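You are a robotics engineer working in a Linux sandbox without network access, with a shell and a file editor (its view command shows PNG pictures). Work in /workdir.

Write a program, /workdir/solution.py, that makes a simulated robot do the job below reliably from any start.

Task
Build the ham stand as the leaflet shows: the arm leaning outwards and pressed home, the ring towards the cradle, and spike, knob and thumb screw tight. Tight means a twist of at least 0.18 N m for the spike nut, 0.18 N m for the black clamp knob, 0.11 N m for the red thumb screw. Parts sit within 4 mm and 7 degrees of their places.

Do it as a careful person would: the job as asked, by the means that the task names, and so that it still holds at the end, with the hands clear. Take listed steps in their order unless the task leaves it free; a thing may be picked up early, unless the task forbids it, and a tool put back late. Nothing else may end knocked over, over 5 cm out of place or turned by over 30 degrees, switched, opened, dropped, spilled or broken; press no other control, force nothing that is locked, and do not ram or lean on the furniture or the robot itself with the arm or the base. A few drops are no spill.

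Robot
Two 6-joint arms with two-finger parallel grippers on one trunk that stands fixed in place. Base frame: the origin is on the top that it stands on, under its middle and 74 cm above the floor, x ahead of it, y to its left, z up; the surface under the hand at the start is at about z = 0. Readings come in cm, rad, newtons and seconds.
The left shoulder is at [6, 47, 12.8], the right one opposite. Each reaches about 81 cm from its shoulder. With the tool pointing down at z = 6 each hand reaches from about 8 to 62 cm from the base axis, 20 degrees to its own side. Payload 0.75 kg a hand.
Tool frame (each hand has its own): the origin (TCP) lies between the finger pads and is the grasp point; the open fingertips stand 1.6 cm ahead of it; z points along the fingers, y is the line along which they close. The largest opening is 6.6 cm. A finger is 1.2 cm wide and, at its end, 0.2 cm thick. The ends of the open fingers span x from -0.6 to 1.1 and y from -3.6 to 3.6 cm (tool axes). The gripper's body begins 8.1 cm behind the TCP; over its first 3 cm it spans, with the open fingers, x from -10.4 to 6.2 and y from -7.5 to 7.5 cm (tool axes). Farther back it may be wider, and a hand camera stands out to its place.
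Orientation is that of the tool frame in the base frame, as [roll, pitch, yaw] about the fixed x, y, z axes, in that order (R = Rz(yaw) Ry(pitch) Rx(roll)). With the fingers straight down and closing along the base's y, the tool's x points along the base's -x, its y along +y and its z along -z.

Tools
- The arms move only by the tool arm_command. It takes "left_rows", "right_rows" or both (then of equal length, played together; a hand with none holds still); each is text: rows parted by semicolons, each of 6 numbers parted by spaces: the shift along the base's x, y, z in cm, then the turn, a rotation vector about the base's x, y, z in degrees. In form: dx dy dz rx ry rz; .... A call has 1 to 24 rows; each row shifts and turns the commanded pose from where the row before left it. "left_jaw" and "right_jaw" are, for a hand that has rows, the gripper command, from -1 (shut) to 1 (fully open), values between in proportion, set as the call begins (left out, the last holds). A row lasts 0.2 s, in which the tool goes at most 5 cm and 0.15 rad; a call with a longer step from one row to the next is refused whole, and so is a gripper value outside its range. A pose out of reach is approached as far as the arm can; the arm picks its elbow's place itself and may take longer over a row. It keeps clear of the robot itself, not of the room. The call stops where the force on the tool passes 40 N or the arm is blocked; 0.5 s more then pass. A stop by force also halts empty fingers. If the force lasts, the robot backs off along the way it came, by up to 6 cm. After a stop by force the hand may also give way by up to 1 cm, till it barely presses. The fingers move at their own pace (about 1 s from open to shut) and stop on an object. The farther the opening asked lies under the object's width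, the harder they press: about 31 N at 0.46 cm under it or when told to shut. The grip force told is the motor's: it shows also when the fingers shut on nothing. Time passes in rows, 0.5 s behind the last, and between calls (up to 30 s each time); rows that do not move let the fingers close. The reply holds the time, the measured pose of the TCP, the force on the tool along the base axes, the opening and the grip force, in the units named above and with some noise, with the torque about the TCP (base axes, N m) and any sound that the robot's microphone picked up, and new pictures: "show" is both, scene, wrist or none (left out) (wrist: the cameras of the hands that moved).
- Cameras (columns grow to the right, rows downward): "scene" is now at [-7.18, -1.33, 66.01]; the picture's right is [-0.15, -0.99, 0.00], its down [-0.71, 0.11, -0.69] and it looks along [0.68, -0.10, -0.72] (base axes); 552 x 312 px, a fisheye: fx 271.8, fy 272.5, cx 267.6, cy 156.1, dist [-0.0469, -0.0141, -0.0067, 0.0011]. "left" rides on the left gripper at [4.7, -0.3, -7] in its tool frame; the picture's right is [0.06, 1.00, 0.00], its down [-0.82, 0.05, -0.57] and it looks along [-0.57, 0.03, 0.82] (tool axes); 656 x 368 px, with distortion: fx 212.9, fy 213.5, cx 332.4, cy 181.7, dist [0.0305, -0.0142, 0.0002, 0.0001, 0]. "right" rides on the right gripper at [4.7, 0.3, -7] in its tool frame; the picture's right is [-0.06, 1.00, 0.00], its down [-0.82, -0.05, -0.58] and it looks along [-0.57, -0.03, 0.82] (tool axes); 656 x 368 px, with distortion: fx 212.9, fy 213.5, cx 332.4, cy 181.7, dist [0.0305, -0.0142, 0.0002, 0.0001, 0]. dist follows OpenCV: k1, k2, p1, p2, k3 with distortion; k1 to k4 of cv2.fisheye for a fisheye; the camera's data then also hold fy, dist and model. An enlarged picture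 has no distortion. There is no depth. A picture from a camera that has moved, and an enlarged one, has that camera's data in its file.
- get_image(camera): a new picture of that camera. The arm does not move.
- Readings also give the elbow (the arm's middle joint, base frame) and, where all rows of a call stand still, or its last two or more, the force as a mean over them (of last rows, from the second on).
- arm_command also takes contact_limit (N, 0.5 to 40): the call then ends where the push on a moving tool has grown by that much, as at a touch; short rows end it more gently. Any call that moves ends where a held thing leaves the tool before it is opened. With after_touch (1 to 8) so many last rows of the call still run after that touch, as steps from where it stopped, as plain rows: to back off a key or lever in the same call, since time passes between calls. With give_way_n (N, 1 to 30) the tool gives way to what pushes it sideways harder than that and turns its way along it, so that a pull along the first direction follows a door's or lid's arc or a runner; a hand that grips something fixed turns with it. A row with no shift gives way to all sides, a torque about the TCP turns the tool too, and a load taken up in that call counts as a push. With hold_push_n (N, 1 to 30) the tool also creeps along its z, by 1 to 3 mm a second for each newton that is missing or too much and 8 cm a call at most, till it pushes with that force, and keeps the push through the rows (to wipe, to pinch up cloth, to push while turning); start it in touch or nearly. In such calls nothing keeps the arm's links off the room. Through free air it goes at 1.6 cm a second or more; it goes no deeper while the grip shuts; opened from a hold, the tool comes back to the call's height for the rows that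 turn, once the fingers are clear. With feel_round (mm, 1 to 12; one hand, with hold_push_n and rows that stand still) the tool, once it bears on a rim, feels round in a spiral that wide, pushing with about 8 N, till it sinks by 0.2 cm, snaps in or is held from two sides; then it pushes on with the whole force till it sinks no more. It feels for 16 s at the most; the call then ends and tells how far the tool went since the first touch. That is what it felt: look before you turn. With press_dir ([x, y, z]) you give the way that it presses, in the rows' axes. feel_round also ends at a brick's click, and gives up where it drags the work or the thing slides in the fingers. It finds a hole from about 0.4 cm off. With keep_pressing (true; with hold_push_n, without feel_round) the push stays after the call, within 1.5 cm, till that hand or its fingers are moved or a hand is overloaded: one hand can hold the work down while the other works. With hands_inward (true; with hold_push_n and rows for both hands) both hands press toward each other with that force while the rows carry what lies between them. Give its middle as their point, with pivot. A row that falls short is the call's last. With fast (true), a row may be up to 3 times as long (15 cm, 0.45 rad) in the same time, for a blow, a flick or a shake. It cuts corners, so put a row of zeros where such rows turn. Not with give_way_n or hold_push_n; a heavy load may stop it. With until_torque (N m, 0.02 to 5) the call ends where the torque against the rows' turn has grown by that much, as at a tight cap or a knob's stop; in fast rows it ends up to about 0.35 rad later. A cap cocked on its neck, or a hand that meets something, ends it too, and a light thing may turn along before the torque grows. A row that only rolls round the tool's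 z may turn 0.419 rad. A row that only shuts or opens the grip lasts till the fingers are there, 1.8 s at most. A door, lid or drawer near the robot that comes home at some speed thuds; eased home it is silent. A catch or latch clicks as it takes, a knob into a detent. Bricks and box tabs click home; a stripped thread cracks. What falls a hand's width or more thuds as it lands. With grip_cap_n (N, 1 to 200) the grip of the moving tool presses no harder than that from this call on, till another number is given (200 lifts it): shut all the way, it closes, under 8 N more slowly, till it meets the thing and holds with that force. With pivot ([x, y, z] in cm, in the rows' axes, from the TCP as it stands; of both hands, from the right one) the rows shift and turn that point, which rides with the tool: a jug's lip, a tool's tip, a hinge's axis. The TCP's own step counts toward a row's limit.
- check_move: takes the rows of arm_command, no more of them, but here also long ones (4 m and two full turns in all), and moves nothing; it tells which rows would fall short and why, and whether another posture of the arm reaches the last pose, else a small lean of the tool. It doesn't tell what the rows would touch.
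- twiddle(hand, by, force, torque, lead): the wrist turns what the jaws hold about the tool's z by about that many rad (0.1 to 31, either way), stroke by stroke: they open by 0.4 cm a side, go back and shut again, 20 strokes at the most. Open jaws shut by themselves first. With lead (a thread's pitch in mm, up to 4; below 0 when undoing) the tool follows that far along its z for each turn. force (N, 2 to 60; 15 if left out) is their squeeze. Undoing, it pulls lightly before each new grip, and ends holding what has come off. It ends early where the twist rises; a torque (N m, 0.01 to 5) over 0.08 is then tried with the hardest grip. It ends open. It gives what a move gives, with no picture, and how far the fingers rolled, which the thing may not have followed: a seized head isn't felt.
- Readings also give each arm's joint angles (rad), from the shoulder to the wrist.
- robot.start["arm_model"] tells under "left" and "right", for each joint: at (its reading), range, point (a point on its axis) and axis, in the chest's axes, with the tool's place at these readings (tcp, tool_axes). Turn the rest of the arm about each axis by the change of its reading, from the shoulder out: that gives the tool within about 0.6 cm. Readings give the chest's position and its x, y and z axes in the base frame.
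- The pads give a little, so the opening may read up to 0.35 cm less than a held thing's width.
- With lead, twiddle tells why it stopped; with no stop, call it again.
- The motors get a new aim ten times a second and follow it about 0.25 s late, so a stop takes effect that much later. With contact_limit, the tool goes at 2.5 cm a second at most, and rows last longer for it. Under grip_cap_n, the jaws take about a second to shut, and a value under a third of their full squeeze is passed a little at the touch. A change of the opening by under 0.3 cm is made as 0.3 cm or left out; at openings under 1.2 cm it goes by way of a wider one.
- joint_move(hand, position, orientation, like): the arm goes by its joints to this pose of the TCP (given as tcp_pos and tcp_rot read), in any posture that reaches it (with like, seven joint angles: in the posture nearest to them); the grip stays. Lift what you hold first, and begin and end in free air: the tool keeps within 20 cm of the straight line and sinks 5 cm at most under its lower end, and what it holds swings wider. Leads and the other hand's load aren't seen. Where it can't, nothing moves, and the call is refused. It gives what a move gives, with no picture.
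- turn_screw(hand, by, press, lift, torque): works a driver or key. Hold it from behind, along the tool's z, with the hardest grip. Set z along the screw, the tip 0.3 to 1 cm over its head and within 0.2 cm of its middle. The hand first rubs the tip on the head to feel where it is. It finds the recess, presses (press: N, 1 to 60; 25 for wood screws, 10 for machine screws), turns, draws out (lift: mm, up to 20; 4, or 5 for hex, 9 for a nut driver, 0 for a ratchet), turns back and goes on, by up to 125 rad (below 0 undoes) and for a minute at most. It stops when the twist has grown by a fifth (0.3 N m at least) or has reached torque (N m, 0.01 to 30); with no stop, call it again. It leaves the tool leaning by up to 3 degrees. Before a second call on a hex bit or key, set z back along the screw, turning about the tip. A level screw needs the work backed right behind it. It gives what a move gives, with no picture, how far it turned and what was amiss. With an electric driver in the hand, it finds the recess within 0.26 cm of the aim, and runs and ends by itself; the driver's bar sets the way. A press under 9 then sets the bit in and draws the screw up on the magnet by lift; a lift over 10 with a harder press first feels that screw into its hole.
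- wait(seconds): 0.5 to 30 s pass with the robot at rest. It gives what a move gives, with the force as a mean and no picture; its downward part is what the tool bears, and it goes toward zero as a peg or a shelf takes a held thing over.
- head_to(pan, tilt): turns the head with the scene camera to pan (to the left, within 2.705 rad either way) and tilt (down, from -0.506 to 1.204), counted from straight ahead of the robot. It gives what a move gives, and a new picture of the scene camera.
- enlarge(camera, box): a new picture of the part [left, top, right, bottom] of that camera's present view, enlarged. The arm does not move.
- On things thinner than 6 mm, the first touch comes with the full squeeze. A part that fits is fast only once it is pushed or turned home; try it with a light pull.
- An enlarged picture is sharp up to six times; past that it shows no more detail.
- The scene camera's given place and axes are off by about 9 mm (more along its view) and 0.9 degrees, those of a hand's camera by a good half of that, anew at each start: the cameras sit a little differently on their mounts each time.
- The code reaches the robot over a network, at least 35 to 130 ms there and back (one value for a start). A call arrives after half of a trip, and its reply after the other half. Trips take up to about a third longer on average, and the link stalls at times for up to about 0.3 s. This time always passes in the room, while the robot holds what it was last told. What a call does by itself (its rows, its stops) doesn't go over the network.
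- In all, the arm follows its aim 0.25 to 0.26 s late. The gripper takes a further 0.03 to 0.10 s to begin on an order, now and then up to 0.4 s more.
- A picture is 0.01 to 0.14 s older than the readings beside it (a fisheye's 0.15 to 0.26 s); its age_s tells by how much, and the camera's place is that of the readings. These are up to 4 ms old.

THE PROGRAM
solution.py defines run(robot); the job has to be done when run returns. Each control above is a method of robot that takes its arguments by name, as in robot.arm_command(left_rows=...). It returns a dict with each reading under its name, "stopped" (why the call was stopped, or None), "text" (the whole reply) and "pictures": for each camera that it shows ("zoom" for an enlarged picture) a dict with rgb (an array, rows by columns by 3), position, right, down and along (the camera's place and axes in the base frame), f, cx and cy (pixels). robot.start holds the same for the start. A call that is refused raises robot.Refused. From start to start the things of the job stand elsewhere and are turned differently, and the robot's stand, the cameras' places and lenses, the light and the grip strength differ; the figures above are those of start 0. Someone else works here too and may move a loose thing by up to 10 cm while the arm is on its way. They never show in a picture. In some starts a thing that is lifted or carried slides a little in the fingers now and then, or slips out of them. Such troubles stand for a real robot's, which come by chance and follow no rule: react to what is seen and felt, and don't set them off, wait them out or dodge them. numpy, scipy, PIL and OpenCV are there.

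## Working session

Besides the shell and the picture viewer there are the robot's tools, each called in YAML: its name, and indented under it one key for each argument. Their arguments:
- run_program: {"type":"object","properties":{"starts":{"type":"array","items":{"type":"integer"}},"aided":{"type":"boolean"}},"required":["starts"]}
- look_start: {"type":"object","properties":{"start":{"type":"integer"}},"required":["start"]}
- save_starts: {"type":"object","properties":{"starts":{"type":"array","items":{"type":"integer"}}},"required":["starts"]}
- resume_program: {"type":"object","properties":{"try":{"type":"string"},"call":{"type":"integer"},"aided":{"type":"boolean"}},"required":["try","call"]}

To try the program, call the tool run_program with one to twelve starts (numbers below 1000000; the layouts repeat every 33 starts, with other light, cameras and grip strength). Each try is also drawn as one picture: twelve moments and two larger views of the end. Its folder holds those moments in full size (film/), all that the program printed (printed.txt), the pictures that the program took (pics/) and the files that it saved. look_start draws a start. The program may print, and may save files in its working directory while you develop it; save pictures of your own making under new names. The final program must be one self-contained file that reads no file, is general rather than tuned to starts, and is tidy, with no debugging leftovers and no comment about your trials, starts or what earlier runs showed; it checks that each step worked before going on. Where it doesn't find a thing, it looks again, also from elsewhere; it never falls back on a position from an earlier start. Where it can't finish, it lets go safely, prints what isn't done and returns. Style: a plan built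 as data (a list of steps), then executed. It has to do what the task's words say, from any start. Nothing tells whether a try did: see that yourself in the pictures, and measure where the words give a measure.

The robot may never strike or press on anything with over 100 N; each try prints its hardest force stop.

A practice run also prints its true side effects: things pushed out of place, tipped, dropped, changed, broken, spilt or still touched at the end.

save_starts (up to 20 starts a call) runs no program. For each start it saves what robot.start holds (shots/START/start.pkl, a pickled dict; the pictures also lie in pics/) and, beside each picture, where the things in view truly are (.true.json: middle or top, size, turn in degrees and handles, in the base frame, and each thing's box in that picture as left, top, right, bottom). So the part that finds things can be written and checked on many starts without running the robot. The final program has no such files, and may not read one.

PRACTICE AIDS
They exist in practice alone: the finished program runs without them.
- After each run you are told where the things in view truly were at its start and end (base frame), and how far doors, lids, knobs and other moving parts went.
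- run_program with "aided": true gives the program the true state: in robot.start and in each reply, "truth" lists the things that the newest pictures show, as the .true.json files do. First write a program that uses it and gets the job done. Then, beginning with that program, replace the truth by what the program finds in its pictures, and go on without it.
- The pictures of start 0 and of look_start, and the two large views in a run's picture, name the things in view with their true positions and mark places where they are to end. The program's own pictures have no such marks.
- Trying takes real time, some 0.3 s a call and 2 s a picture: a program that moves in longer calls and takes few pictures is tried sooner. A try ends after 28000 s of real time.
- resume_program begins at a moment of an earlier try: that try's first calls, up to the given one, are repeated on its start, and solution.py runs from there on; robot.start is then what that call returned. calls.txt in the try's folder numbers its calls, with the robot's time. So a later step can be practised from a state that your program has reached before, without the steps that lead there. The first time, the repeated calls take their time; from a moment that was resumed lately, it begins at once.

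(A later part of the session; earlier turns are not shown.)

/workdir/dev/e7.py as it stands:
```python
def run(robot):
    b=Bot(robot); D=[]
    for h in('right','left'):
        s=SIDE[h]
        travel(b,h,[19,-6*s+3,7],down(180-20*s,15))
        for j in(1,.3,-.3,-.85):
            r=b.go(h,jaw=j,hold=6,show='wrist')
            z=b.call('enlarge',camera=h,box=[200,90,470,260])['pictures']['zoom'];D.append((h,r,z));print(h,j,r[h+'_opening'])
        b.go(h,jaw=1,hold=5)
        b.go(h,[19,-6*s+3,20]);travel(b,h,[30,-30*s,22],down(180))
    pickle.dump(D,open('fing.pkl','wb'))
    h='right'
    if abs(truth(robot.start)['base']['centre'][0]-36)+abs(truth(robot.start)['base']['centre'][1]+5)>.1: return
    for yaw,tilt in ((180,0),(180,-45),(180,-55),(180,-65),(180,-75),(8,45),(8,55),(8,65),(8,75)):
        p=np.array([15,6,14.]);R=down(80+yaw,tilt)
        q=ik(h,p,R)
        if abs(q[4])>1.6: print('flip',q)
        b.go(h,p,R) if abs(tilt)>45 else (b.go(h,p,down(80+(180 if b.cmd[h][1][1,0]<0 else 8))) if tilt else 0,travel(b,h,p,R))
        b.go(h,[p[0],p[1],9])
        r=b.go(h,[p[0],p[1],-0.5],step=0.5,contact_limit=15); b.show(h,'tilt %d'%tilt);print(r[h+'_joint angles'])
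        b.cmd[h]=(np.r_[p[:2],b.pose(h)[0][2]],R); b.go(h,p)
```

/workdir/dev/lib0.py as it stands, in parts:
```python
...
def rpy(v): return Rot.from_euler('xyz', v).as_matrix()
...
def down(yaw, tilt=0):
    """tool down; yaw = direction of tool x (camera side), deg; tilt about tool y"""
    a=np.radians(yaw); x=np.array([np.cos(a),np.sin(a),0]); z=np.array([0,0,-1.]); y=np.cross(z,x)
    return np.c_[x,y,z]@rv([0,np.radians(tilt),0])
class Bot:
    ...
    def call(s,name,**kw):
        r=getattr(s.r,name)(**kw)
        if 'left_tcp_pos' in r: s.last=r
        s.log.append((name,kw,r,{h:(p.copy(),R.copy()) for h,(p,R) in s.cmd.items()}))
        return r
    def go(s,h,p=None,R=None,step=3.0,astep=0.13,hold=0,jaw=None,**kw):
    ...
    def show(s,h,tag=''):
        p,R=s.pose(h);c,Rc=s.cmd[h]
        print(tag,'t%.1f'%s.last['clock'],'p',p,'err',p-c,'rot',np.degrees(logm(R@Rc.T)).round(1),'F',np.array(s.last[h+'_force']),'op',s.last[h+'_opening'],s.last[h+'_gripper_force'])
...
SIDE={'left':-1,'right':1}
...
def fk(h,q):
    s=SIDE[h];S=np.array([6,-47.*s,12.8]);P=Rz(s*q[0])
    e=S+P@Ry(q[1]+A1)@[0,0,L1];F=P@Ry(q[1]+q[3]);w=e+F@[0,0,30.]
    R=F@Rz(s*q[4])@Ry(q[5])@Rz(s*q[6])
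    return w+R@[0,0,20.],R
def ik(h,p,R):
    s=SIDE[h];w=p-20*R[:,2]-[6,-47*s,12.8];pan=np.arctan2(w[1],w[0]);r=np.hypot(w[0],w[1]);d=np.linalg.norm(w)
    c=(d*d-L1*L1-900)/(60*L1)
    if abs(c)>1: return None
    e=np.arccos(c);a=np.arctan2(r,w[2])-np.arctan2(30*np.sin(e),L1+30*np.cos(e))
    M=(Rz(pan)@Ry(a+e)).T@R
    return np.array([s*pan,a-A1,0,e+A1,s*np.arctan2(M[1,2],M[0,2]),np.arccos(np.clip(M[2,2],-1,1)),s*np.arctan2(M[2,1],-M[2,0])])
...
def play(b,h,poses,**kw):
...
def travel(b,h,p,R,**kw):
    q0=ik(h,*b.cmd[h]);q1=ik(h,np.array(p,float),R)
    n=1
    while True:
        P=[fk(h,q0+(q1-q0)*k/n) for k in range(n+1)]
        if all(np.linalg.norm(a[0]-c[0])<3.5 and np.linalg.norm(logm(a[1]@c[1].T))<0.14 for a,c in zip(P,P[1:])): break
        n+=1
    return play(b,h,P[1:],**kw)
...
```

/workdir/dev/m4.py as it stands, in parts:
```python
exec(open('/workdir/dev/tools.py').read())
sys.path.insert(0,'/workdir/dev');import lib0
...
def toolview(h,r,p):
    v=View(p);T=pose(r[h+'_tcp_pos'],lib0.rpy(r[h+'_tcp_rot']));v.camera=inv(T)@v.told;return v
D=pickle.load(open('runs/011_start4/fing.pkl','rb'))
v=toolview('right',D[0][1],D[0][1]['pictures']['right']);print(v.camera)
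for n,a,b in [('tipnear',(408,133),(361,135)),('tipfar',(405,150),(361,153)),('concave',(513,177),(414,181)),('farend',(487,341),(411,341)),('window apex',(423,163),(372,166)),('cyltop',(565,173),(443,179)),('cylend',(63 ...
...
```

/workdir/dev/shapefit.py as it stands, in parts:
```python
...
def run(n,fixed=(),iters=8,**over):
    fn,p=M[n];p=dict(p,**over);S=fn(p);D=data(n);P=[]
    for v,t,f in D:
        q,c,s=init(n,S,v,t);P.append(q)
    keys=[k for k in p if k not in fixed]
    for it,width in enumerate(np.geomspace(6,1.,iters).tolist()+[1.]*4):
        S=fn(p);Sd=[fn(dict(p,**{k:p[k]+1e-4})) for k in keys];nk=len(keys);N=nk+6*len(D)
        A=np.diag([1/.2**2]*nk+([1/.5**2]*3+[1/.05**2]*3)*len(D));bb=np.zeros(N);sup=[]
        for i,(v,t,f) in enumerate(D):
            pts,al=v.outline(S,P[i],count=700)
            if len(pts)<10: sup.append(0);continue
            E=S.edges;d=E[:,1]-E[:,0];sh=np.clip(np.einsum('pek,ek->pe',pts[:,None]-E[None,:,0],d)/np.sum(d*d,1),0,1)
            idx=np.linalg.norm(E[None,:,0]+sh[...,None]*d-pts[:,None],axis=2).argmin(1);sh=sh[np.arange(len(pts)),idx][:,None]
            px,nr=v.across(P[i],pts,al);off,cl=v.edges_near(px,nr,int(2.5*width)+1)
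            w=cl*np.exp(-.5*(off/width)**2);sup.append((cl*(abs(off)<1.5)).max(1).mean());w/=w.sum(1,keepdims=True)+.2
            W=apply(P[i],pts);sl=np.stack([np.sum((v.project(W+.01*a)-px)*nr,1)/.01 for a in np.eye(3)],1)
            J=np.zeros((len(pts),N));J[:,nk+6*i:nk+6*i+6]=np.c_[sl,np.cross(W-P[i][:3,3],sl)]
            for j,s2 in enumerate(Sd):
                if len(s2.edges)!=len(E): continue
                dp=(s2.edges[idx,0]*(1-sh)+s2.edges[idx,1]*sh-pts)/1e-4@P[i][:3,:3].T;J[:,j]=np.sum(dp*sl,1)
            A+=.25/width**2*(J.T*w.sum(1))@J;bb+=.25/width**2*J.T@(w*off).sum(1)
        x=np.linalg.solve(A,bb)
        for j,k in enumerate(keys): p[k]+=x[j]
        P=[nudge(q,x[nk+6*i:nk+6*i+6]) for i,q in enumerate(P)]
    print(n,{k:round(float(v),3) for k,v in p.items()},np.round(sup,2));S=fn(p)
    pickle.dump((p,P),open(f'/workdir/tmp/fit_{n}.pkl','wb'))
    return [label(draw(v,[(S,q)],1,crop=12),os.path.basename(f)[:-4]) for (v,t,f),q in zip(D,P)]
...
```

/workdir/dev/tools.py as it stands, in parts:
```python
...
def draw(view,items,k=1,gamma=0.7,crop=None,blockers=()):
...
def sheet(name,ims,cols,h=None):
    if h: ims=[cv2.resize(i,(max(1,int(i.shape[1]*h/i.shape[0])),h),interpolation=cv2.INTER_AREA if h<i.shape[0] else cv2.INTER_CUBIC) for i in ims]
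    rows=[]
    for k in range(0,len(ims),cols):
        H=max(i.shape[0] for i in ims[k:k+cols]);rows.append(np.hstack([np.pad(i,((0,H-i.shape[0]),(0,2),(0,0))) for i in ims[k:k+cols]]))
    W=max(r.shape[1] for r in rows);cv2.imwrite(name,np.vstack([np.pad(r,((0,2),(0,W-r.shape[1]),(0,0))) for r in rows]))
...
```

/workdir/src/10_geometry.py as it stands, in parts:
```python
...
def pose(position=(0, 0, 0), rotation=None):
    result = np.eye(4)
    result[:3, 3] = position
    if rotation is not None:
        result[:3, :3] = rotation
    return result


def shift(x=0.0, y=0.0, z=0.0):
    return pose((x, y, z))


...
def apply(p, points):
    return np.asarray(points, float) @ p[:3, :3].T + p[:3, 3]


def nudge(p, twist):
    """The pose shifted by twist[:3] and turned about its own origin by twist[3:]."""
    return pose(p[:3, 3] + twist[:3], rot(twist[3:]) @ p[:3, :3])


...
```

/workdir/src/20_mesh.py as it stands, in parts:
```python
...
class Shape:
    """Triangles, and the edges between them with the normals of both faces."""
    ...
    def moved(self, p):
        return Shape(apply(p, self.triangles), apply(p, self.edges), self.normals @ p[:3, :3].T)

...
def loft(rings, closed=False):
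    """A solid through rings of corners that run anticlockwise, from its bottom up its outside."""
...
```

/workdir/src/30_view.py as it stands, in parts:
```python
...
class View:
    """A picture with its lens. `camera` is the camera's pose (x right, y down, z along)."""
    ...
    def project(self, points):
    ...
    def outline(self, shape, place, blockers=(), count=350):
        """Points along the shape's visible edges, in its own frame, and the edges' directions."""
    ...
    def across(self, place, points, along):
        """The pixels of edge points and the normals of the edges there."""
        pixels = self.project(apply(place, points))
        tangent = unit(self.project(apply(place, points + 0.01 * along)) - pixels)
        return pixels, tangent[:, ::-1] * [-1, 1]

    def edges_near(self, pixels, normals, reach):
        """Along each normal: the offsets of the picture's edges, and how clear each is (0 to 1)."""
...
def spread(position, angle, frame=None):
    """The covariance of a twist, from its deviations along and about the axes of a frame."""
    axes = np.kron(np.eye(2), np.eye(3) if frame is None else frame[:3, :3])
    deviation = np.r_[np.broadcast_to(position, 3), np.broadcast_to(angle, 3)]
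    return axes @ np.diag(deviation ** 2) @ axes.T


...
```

View /workdir/tmp/a.png

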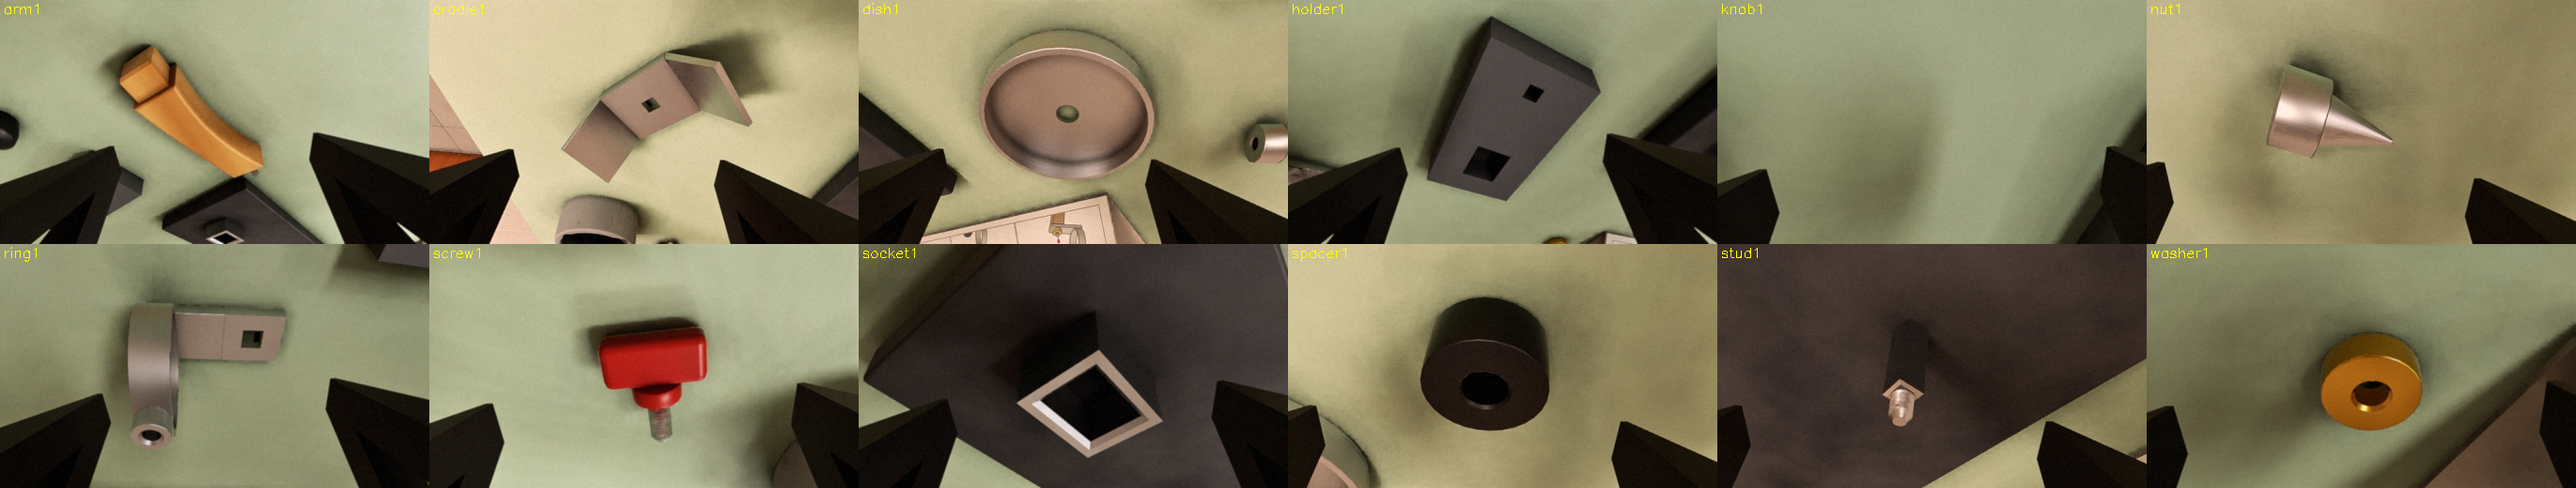

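View /workdir/tmp/m0.png

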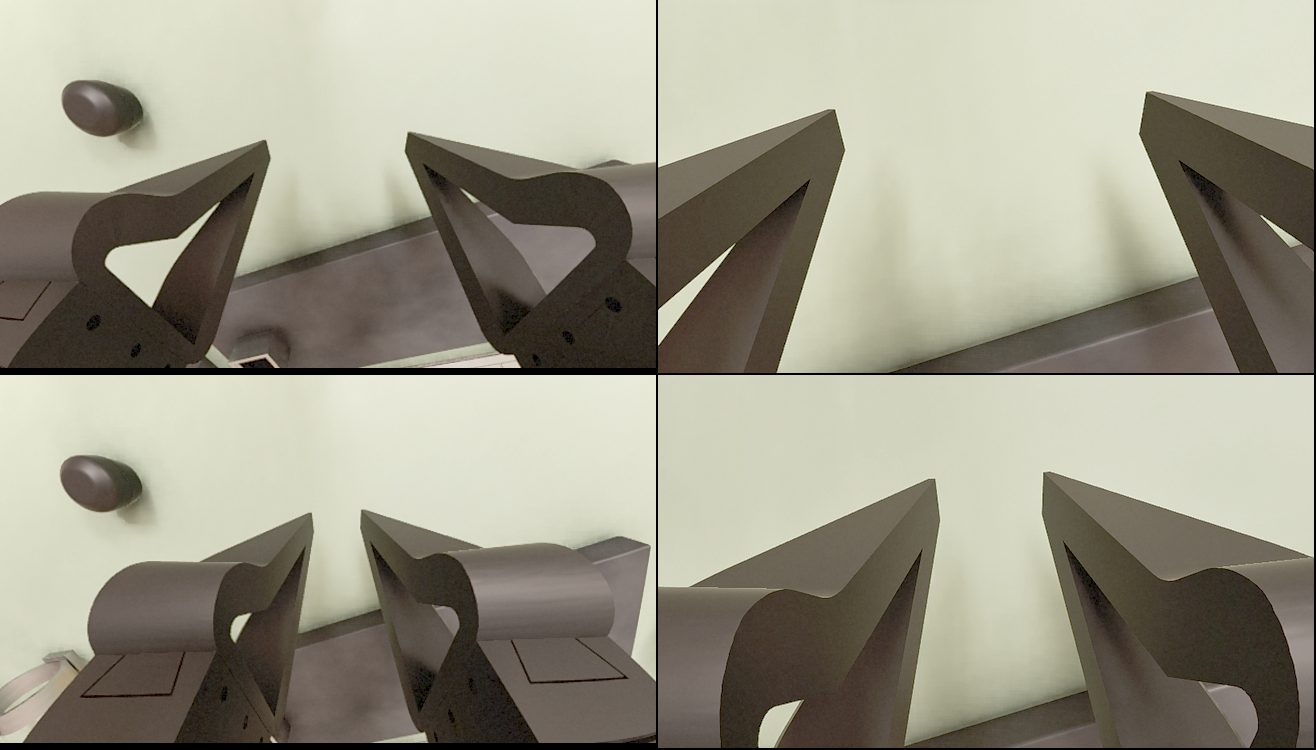

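```bash
cd /workdir
cat > dev/fingerfit.py <<'E'
exec(open('/workdir/dev/tools.py').read())
sys.path.insert(0,'/workdir/dev');import lib0
def toolview(h,r,p):
    v=View(p);T=pose(r[h+'_tcp_pos'],lib0.rpy(r[h+'_tcp_rot']));v.camera=inv(T)@v.told;return v
def mirror(rings): return [[(x,-y,z) for x,y,z in r][::-1] for r in rings]
def fingers(p,op):
    z0,z1=1.6,-5.0
    R=[[(p['n1'],p['o1'],z1),(p['f1'],p['o1'],z1),(p['f1'],p['i1'],z1),(p['n1'],p['i1'],z1)],[(p['n0'],p['o0'],z0),(p['f0'],p['o0'],z0),(p['f0'],p['i0'],z0),(p['n0'],p['i0'],z0)]]
    a=np.arange(20)*2*np.pi/20
    C=[[(p['cx']+p['r']*np.sin(t),y+s*(p['i0']+(p['i1']-p['i0'])*(z0-p['cz']-p['r']*np.cos(t))/6.6),p['cz']+p['r']*np.cos(t)) for t in a] for y,s in((-.01,1),(p['cy'],0))]
    S=None
    for r in(R,C):
        s=loft(r).moved(shift(y=op/2))+loft(mirror(r)).moved(shift(y=-op/2));S=s if S is None else S+s
    return S
p=dict(n0=.5,f0=-.5,i0=0.05,o0=.25,n1=2.0,f1=-3.4,i1=.75,o1=4.,cx=1.2,cz=-5.,r=.95,cy=4.5)
D=[];G=[]
for s in(4,25,31):
    F=pickle.load(open(f'runs/011_start{s}/fing.pkl','rb'))
    for h in('right','left'):
        G.append([(toolview(h,r,q),r[h+'_opening']) for hh,r,z in F if hh==h and r[h+'_opening']>1 for q in(r['pictures'][h],z)])
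P=[]
for g in G:
    v,op=g[0];S=fingers(p,op);rng=np.random.default_rng(0)
    best=max((fit(S,np.eye(4),spread(.5,.6*DEG),[v],start=shift(*rng.normal(0,.4,3)),reach=10) for k in range(12)),key=lambda b:b[2]);P.append(best[0]);print(best[2],gap(best[0],np.eye(4)))
keys=list(p);nk=len(keys)
for width in np.geomspace(12,1.,14).tolist()+[1.]*3:
    N=nk+6*len(G);A=np.diag([1/.3**2]*nk+([1/.5**2]*3+[1/.01**2]*3)*len(G));bb=np.zeros(N);sup=[]
    for i,g in enumerate(G):
        sl6=slice(nk+6*i,nk+6*i+6);bb[sl6]+=A[sl6,sl6].diagonal()*0+np.r_[[1/.5**2]*3,[1/.01**2]*3]*gap(np.eye(4),P[i])
        for v,op in g:
            S=fingers(p,op);Sd=[fingers(dict(p,**{k:p[k]+1e-5}),op) for k in keys]
            pts,al=v.outline(S,P[i],count=500)
            E=S.edges;d=E[:,1]-E[:,0];sh=np.clip(np.einsum('pek,ek->pe',pts[:,None]-E[None,:,0],d)/np.sum(d*d,1),0,1)
            idx=np.linalg.norm(E[None,:,0]+sh[...,None]*d-pts[:,None],axis=2).argmin(1);sh=sh[np.arange(len(pts)),idx][:,None]
            px,nr=v.across(P[i],pts,al);off,cl=v.edges_near(px,nr,int(2.5*width)+1)
            w=cl*np.exp(-.5*(off/width)**2);sup.append((cl*(abs(off)<1.5)).max(1).mean());w/=w.sum(1,keepdims=True)+.2
            W=apply(P[i],pts);sl=np.stack([np.sum((v.project(W+.01*a)-px)*nr,1)/.01 for a in np.eye(3)],1)
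            J=np.zeros((len(pts),N));J[:,sl6]=np.c_[sl,np.cross(W-P[i][:3,3],sl)]
            for j,s2 in enumerate(Sd):
                if len(s2.edges)!=len(E): print('edges',keys[j]);continue
                dp=(s2.edges[idx,0]*(1-sh)+s2.edges[idx,1]*sh-pts)/1e-5@P[i][:3,:3].T;J[:,j]=np.sum(dp*sl,1)
            A+=.25/width**2*(J.T*w.sum(1))@J;bb+=.25/width**2*J.T@(w*off).sum(1)
    x=np.linalg.solve(A,bb)
    for j,k in enumerate(keys): p[k]+=x[j]
    P=[nudge(q,x[nk+6*i:nk+6*i+6]) for i,q in enumerate(P)]
print({k:round(float(v),3) for k,v in p.items()},np.round(sup,2))
for q in P: g=gap(q,np.eye(4));print(g[:3],g[3:]/DEG)
pickle.dump((p,P),open('tmp/fit_finger.pkl','wb'))
sheet('tmp/a.png',[draw(G[i][k][0],[(fingers(p,G[i][k][1]),P[i])],1,.45) for i in(0,3) for k in(0,1,4)],3)
E
time python dev/fingerfit.py
```

```text
0.299387728810422 [ 0.17  0.19  0.13 -0.    0.01  0.  ]
0.2590405141590464 [ 0.96 -0.14 -0.    0.   -0.01  0.  ]
0.33697637878119563 [ 0.26  0.13 -0.15  0.01  0.01 -0.01]
0.20998300955507834 [-0.36  0.06  0.27 -0.    0.    0.  ]
0.3118318946640809 [ 0.67 -0.07 -0.23 -0.    0.02  0.  ]
0.22806002328923436 [-0.35 -0.19 -0.03 -0.01  0.   -0.  ]
{'n0': 0.839, 'f0': -0.313, 'i0': -0.018, 'o0': 0.258, 'n1': 2.083, 'f1': -2.964, 'i1': 0.775, 'o1': 3.464, 'cx': 1.494, 'cz': -4.836, 'r': 0.922, 'cy': 4.145} [0.36 0.44 0.4  0.71 0.4  0.59 0.39 0.23 0.31 0.5  0.33 0.43 0.46 0.59 0.45 0.68 0.31 0.2  0.38 0.56 0.37 0.52 0.39 0.51 0.45 0.67 0.38 0.67 0.34 0.6  0.08 0.06 0.1  0.05 0.12 0.06]
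[-0.04  0.25  0.15] [0.32 0.37 0.32]
[ 0.78 -0.34 -0.12] [ 0.37 -0.01  0.55]
[ 0.04  0.11 -0.14] [ 0.23  0.28 -0.58]
[-0.65  0.16  0.35] [0.17 0.13 0.51]
[ 0.46 -0.09 -0.37] [-0.13  0.13  0.14]
[-0.64 -0.02 -0.02] [-1.19 -0.08  0.34]
real	0m13.767s
user	0m13.738s
sys	0m0.128s
```

View /workdir/tmp/a.png

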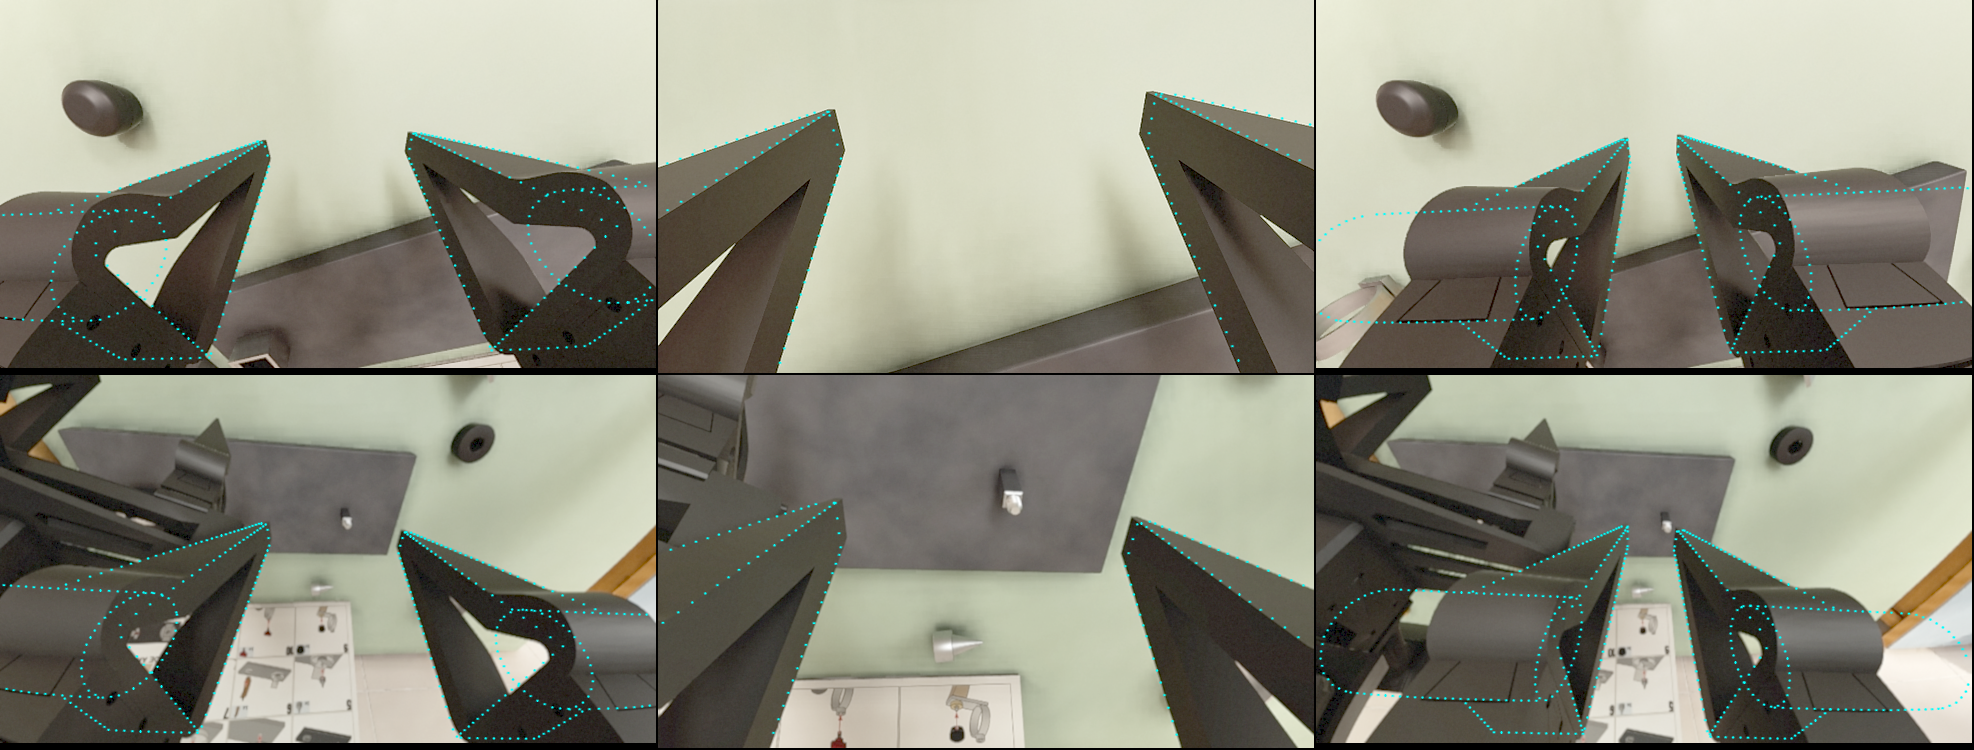

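```bash
cd /workdir && python - <<'E'
s=open('dev/fingerfit.py').read()
a=s.index('def fingers');b=s.index('D=[];G=[]')
s=s[:a]+'''def fingers(p,op):
    tn=(p['n0'],p['i0'],1.6);tf=(p['f0'],p['i0'],p['zf']);to=(p['n0'],p['o0'],1.6)
    L=np.array([(tn,tf),(tn,to),(tf,(p['f1'],p['i1'],-4.8)),(tn,(p['n1'],p['j1'],-3.2)),(to,(p['n2'],p['o1'],-2.0)),((p['cx'],1.1,-4.1),(p['cx2'],2.0,-4.1)),
      ((p['wx'],p['wy'],p['wz']),(p['wx1'],p['wy1'],-2.5))])+[0,op/2,0]
    L=np.r_[L,L*[1,-1,1]]
    return Shape(np.zeros((0,3,3)),L,np.tile([[X,-X]],(len(L),1,1)))
p=dict(n0=.65,f0=-.35,zf=1.65,i0=0.03,o0=.25,f1=-2.9,i1=.75,n1=1.7,j1=.6,n2=1.5,o1=2.,cx=2.3,cx2=2.3,wx=-.15,wy=.25,wz=.2,wx1=.6,wy1=.55)
'''+s[b:]
s=s.replace("best=max((fit(S,np.eye(4),spread(.5,.6*DEG),[v],start=shift(*rng.normal(0,.4,3)),reach=10) for k in range(12))","best=max((fit(S,np.eye(4),spread(.5,.6*DEG),[v],start=shift(*rng.normal(0,.5,3)),reach=14) for k in range(25))")
s=s.replace("for i in(0,3) for k in(0,1,4)]","for i in(0,3,5) for k in(0,1,5)]")
open('dev/fingerfit.py','w').write(s)
E
time python dev/fingerfit.py
```

```text
0.784267034583282 [-0.02  0.19  0.39  0.01  0.02  0.  ]
0.7362270638265688 [ 1.05 -0.31 -0.62 -0.01  0.03  0.  ]
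0.6853902474406608 [ 0.09  0.1   0.07  0.01  0.02 -0.01]
0.6586072640599646 [-0.65  0.18  0.69  0.   -0.    0.01]
0.7582841195786992 [ 0.59 -0.13 -0.39  0.01  0.02  0.  ]
0.683500968270442 [ 1.02  0.58 -0.05  0.    0.01  0.01]
{'n0': 1.013, 'f0': 0.005, 'zf': 1.596, 'i0': -0.001, 'o0': 0.176, 'f1': -2.316, 'i1': 0.647, 'n1': 1.888, 'j1': 0.57, 'n2': 1.666, 'o1': 1.961, 'cx': 2.423, 'cx2': 2.487, 'wx': 0.401, 'wy': -0.013, 'wz': 0.275, 'wx1': 0.767, 'wy1': 0.506} [0.86 0.88 0.87 0.8  0.86 0.87 0.86 0.9  0.9  0.91 0.87 0.85 0.79 0.84 0.78 0.74 0.78 0.68 0.74 0.73 0.75 0.69 0.78 0.72 0.87 0.91 0.88 0.86 0.88 0.87 0.84 0.84 0.83 0.83 0.71 0.61]
[-0.37  0.23  0.71] [0.59 0.1  0.47]
[ 0.68 -0.29 -0.33] [-0.16  0.04  0.51]
[-0.27  0.11  0.41] [ 0.1   0.02 -0.72]
[-0.98  0.16  0.86] [ 0.09 -0.11  0.38]
[ 0.25 -0.12 -0.19] [-0.04 -0.02  0.1 ]
[0.68 0.55 0.22] [0.11 0.21 0.33]
real	0m9.879s
user	0m12.686s
sys	0m0.118s
```

View /workdir/tmp/a.png

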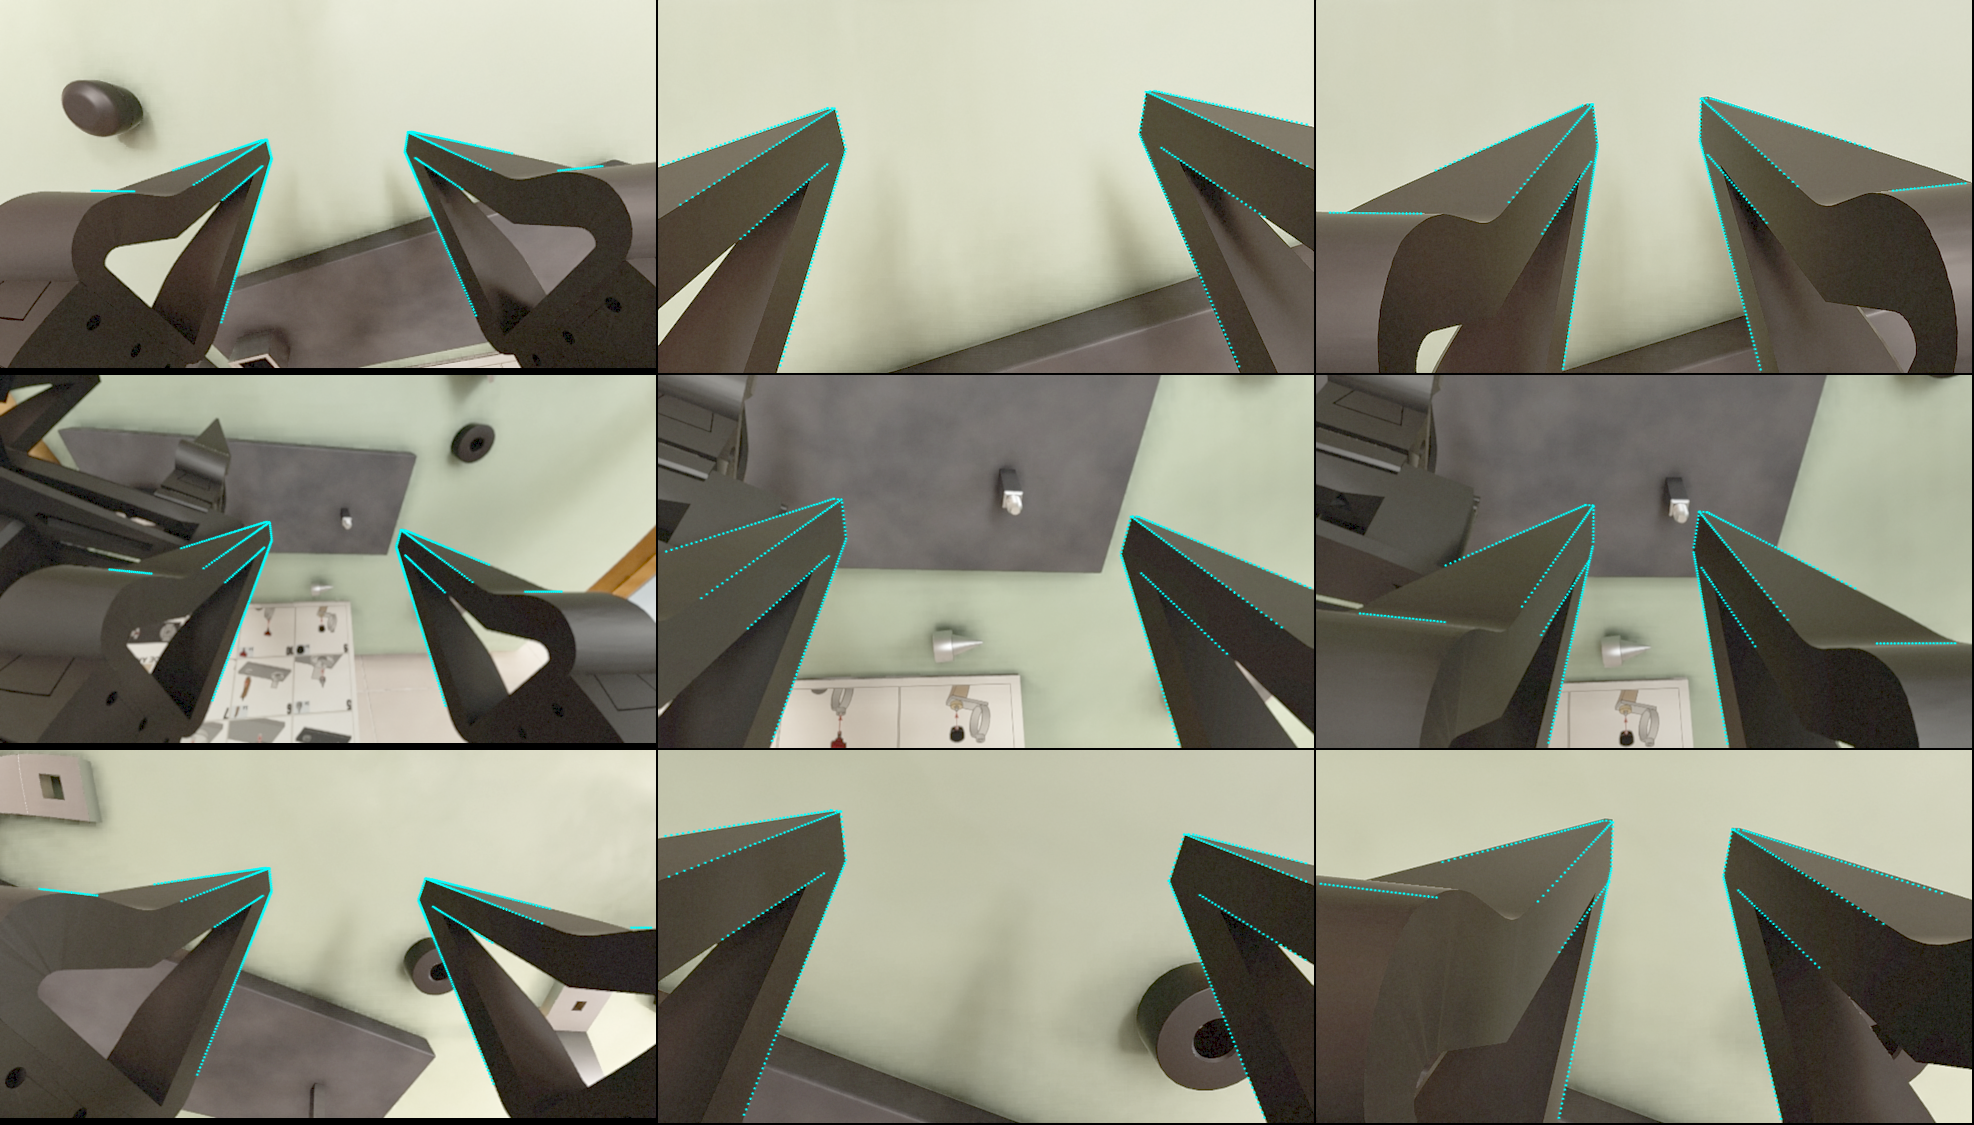

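```bash
cd /workdir
cat > dev/e8.py <<'E'
def run(robot):
    b=Bot(robot); D=[]
    for h,p,R in (('right',[22,-30,14],down(200)),('left',[36,12,14],down(130)),('right',[33,-15,22],down(250,25))):
        travel(b,h,p,R); b.go(h,hold=3)
        q0=ik(h,*b.cmd[h]);step=np.array([.002,.002,0,.002,.006,.006,.01])
        for k in [0,1,2,3,4,5,6,7,7,6,5,4,3,2,1,0,-1,-2,-3,-3,5,-3,5,1,1]:
            r=play(b,h,[fk(h,q0+k*step)]);D.append((h,ik(h,*b.cmd[h]),r))
        r=b.call('wait',seconds=10);D.append((h,ik(h,*b.cmd[h]),r))
        travel(b,h,[25,-35*SIDE[h],24],down(180))
    print(r['text'])
    h='right';p=np.array([22,-30,14.]);R=down(200)
    r=b.call('joint_move',hand=h,position=list(p),orientation=list(Rot.from_matrix(R).as_euler('xyz')));b.cmd[h]=(p,R);print(r['text']);b.show(h)
    for d in([0,0,2],[0,0,-2],[2,0,0],[-2,0,0],[-2,0,0],[2,0,0]): b.go(h,b.cmd[h][0]+d);b.show(h,str(d))
    pickle.dump(D,open('fric.pkl','wb'))
E
cat dev/lib0.py dev/e8.py > solution.py; python dev/cal2.py 2>&1 | cut -c1-230
```

```text
010_start0/ left 18 q+mount mad [0.07 0.11 0.13 0.26 0.37 0.08] [-0.4 -0.8  1.2  2.5 -1.9 -0.1  0.4  0.7  0.3 -0.8 -0.4  0.1]
010_start0/ left 18 +base mad [0.08 0.11 0.05 0.21 0.15 0.08] [-0.5 -0.9 -0.6  2.7 -1.4 -0.2  0.3  0.7  0.4 -0.9 -0.2  0.2 -0.3  0.6  0.1  1.1  0.4]
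010_start0/ left 18 +flex mad [0.13 0.05 0.06 0.19 0.11 0.07] [-0.3  0.3 -1.8  2.7 -1.4 -0.1  0.2  0.7  0.6 -0.9 -0.2  0.1 -0.2  1.   0.4  1.1  0.4 -0.4  0.7 -0.1]
010_start0/ right 16 q+mount mad [0.07 0.15 0.24 0.41 0.15 0.15] [-0.9  0.3 -0.2  1.2  1.5 -2.2 -0.1  0.   0.1 -0.   0.6 -2.2]
010_start0/ right 16 +base mad [0.06 0.02 0.12 0.16 0.19 0.1 ] [ 0.3 -1.4 -0.   1.6  1.9 -1.6  0.   0.3 -0.2 -0.2  0.2 -1.6  1.3 -0.3 -0.5 -1.3  0.1]
010_start0/ right 16 +flex mad [0.07 0.02 0.09 0.12 0.2  0.1 ] [ 0.3 -0.9  0.5  1.5  1.9 -1.6 -0.   0.2 -0.2 -0.1  0.2 -1.6  1.3 -0.3 -0.5 -1.4  0.2 -0.4 -0.6 -0.1]
010_start14 left 17 q+mount mad [0.1  0.09 0.07 0.22 0.16 0.06] [ 0.5 -0.8  1.1 -0.3 -2.5  0.2 -0.1  0.5  0.5 -0.4 -0.3 -0.2]
010_start14 left 17 +base mad [0.05 0.09 0.05 0.3  0.13 0.1 ] [ 0.6  1.  -0.  -0.3 -2.3  0.1 -0.2  0.5  0.2 -0.6 -0.3 -0.1 -0.2  0.4 -0.2 -1.  -0.2]
010_start14 left 17 +flex mad [0.03 0.09 0.05 0.29 0.13 0.08] [ 0.6  0.9 -0.2 -0.3 -2.2  0.1 -0.2  0.5  0.2 -0.6 -0.3 -0.1 -0.2  0.3 -0.3 -1.1 -0.2  0.   0.2 -0.5]
010_start14 right 18 q+mount mad [0.08 0.12 0.09 0.15 0.19 0.06] [-1.4  0.  -0.1  1.3  2.2  0.2 -0.  -0.7  0.5 -0.4 -0.1  0.2]
010_start14 right 18 +base mad [0.08 0.11 0.07 0.27 0.08 0.04] [-0.3 -0.  -0.2  1.   2.9  0.8 -0.  -0.5  0.5 -0.3 -0.1  0.8  0.7 -0.1 -0.5  0.6  0. ]
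010_start14 right 18 +flex mad [0.05 0.06 0.07 0.16 0.12 0.06] [-0.4 -1.3  0.6  0.8  2.7  0.7  0.  -0.6  1.  -0.4 -0.   0.7  0.8  0.3 -0.   0.7  0.2  0.6 -0.   0.8]
010_start2/ left 18 q+mount mad [0.16 0.11 0.09 0.45 0.32 0.12] [ 1.5  0.7 -0.6 -3.8  0.4  0.5 -0.3  0.5  0.3 -0.1  0.  -0.5]
010_start2/ left 18 +base mad [0.06 0.09 0.07 0.26 0.17 0.13] [ 1.  -1.6  0.3 -3.7  0.3  0.2 -0.2  0.6 -0.1  0.3 -0.  -0.2 -0.1 -0.6 -0.5  1.6  0.5]
010_start2/ left 18 +flex mad [0.06 0.06 0.09 0.22 0.2  0.14] [ 1.  -2.2  1.4 -3.8  0.3  0.2 -0.2  0.6 -0.1  0.2 -0.  -0.2  0.1 -0.9 -0.6  1.3  0.3  0.4 -0.6  0.2]
010_start8/ left 18 q+mount mad [0.16 0.14 0.12 0.26 0.39 0.07] [-0.3  0.1 -0.   0.6  0.8 -1.  -0.3  0.   0.6  0.  -0.1  1. ]
010_start8/ left 18 +base mad [0.06 0.14 0.06 0.32 0.37 0.1 ] [ 0.6  1.1 -1.6  1.   1.  -0.6 -0.3  0.   0.6  0.1 -0.1  0.6  0.8  1.   0.3  0.5 -0.5]
010_start8/ left 18 +flex mad [0.05 0.09 0.06 0.16 0.39 0.13] [ 0.5  3.5 -3.8  1.1  0.7 -0.6 -0.3  0.   1.  -0.  -0.1  0.6  0.5  1.6  1.2  1.  -0.3 -1.3  1.   0.6]
010_start8/ right 15 q+mount mad [0.19 0.06 0.16 0.16 0.37 0.12] [ 0.1 -0.5  0.1  0.7 -1.1  1.7  0.   0.4  0.   0.1 -0.3  1.7]
010_start8/ right 15 +base mad [0.12 0.07 0.27 0.19 0.25 0.11] [-0.4 -3.  -0.4  0.6 -1.4  1.3  0.1  0.3 -0.1  0.2 -0.3  1.3 -0.7 -0.1  0.3 -3.   1.8]
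010_start8/ right 15 +flex mad [0.09 0.08 0.23 0.11 0.34 0.11] [-0.3 -2.2 -0.4  0.6 -1.4  1.4  0.1  0.4 -0.2  0.1 -0.3  1.4 -0.7 -0.3  0.3 -3.3  2.  -0.7 -0.4  0.4]
```

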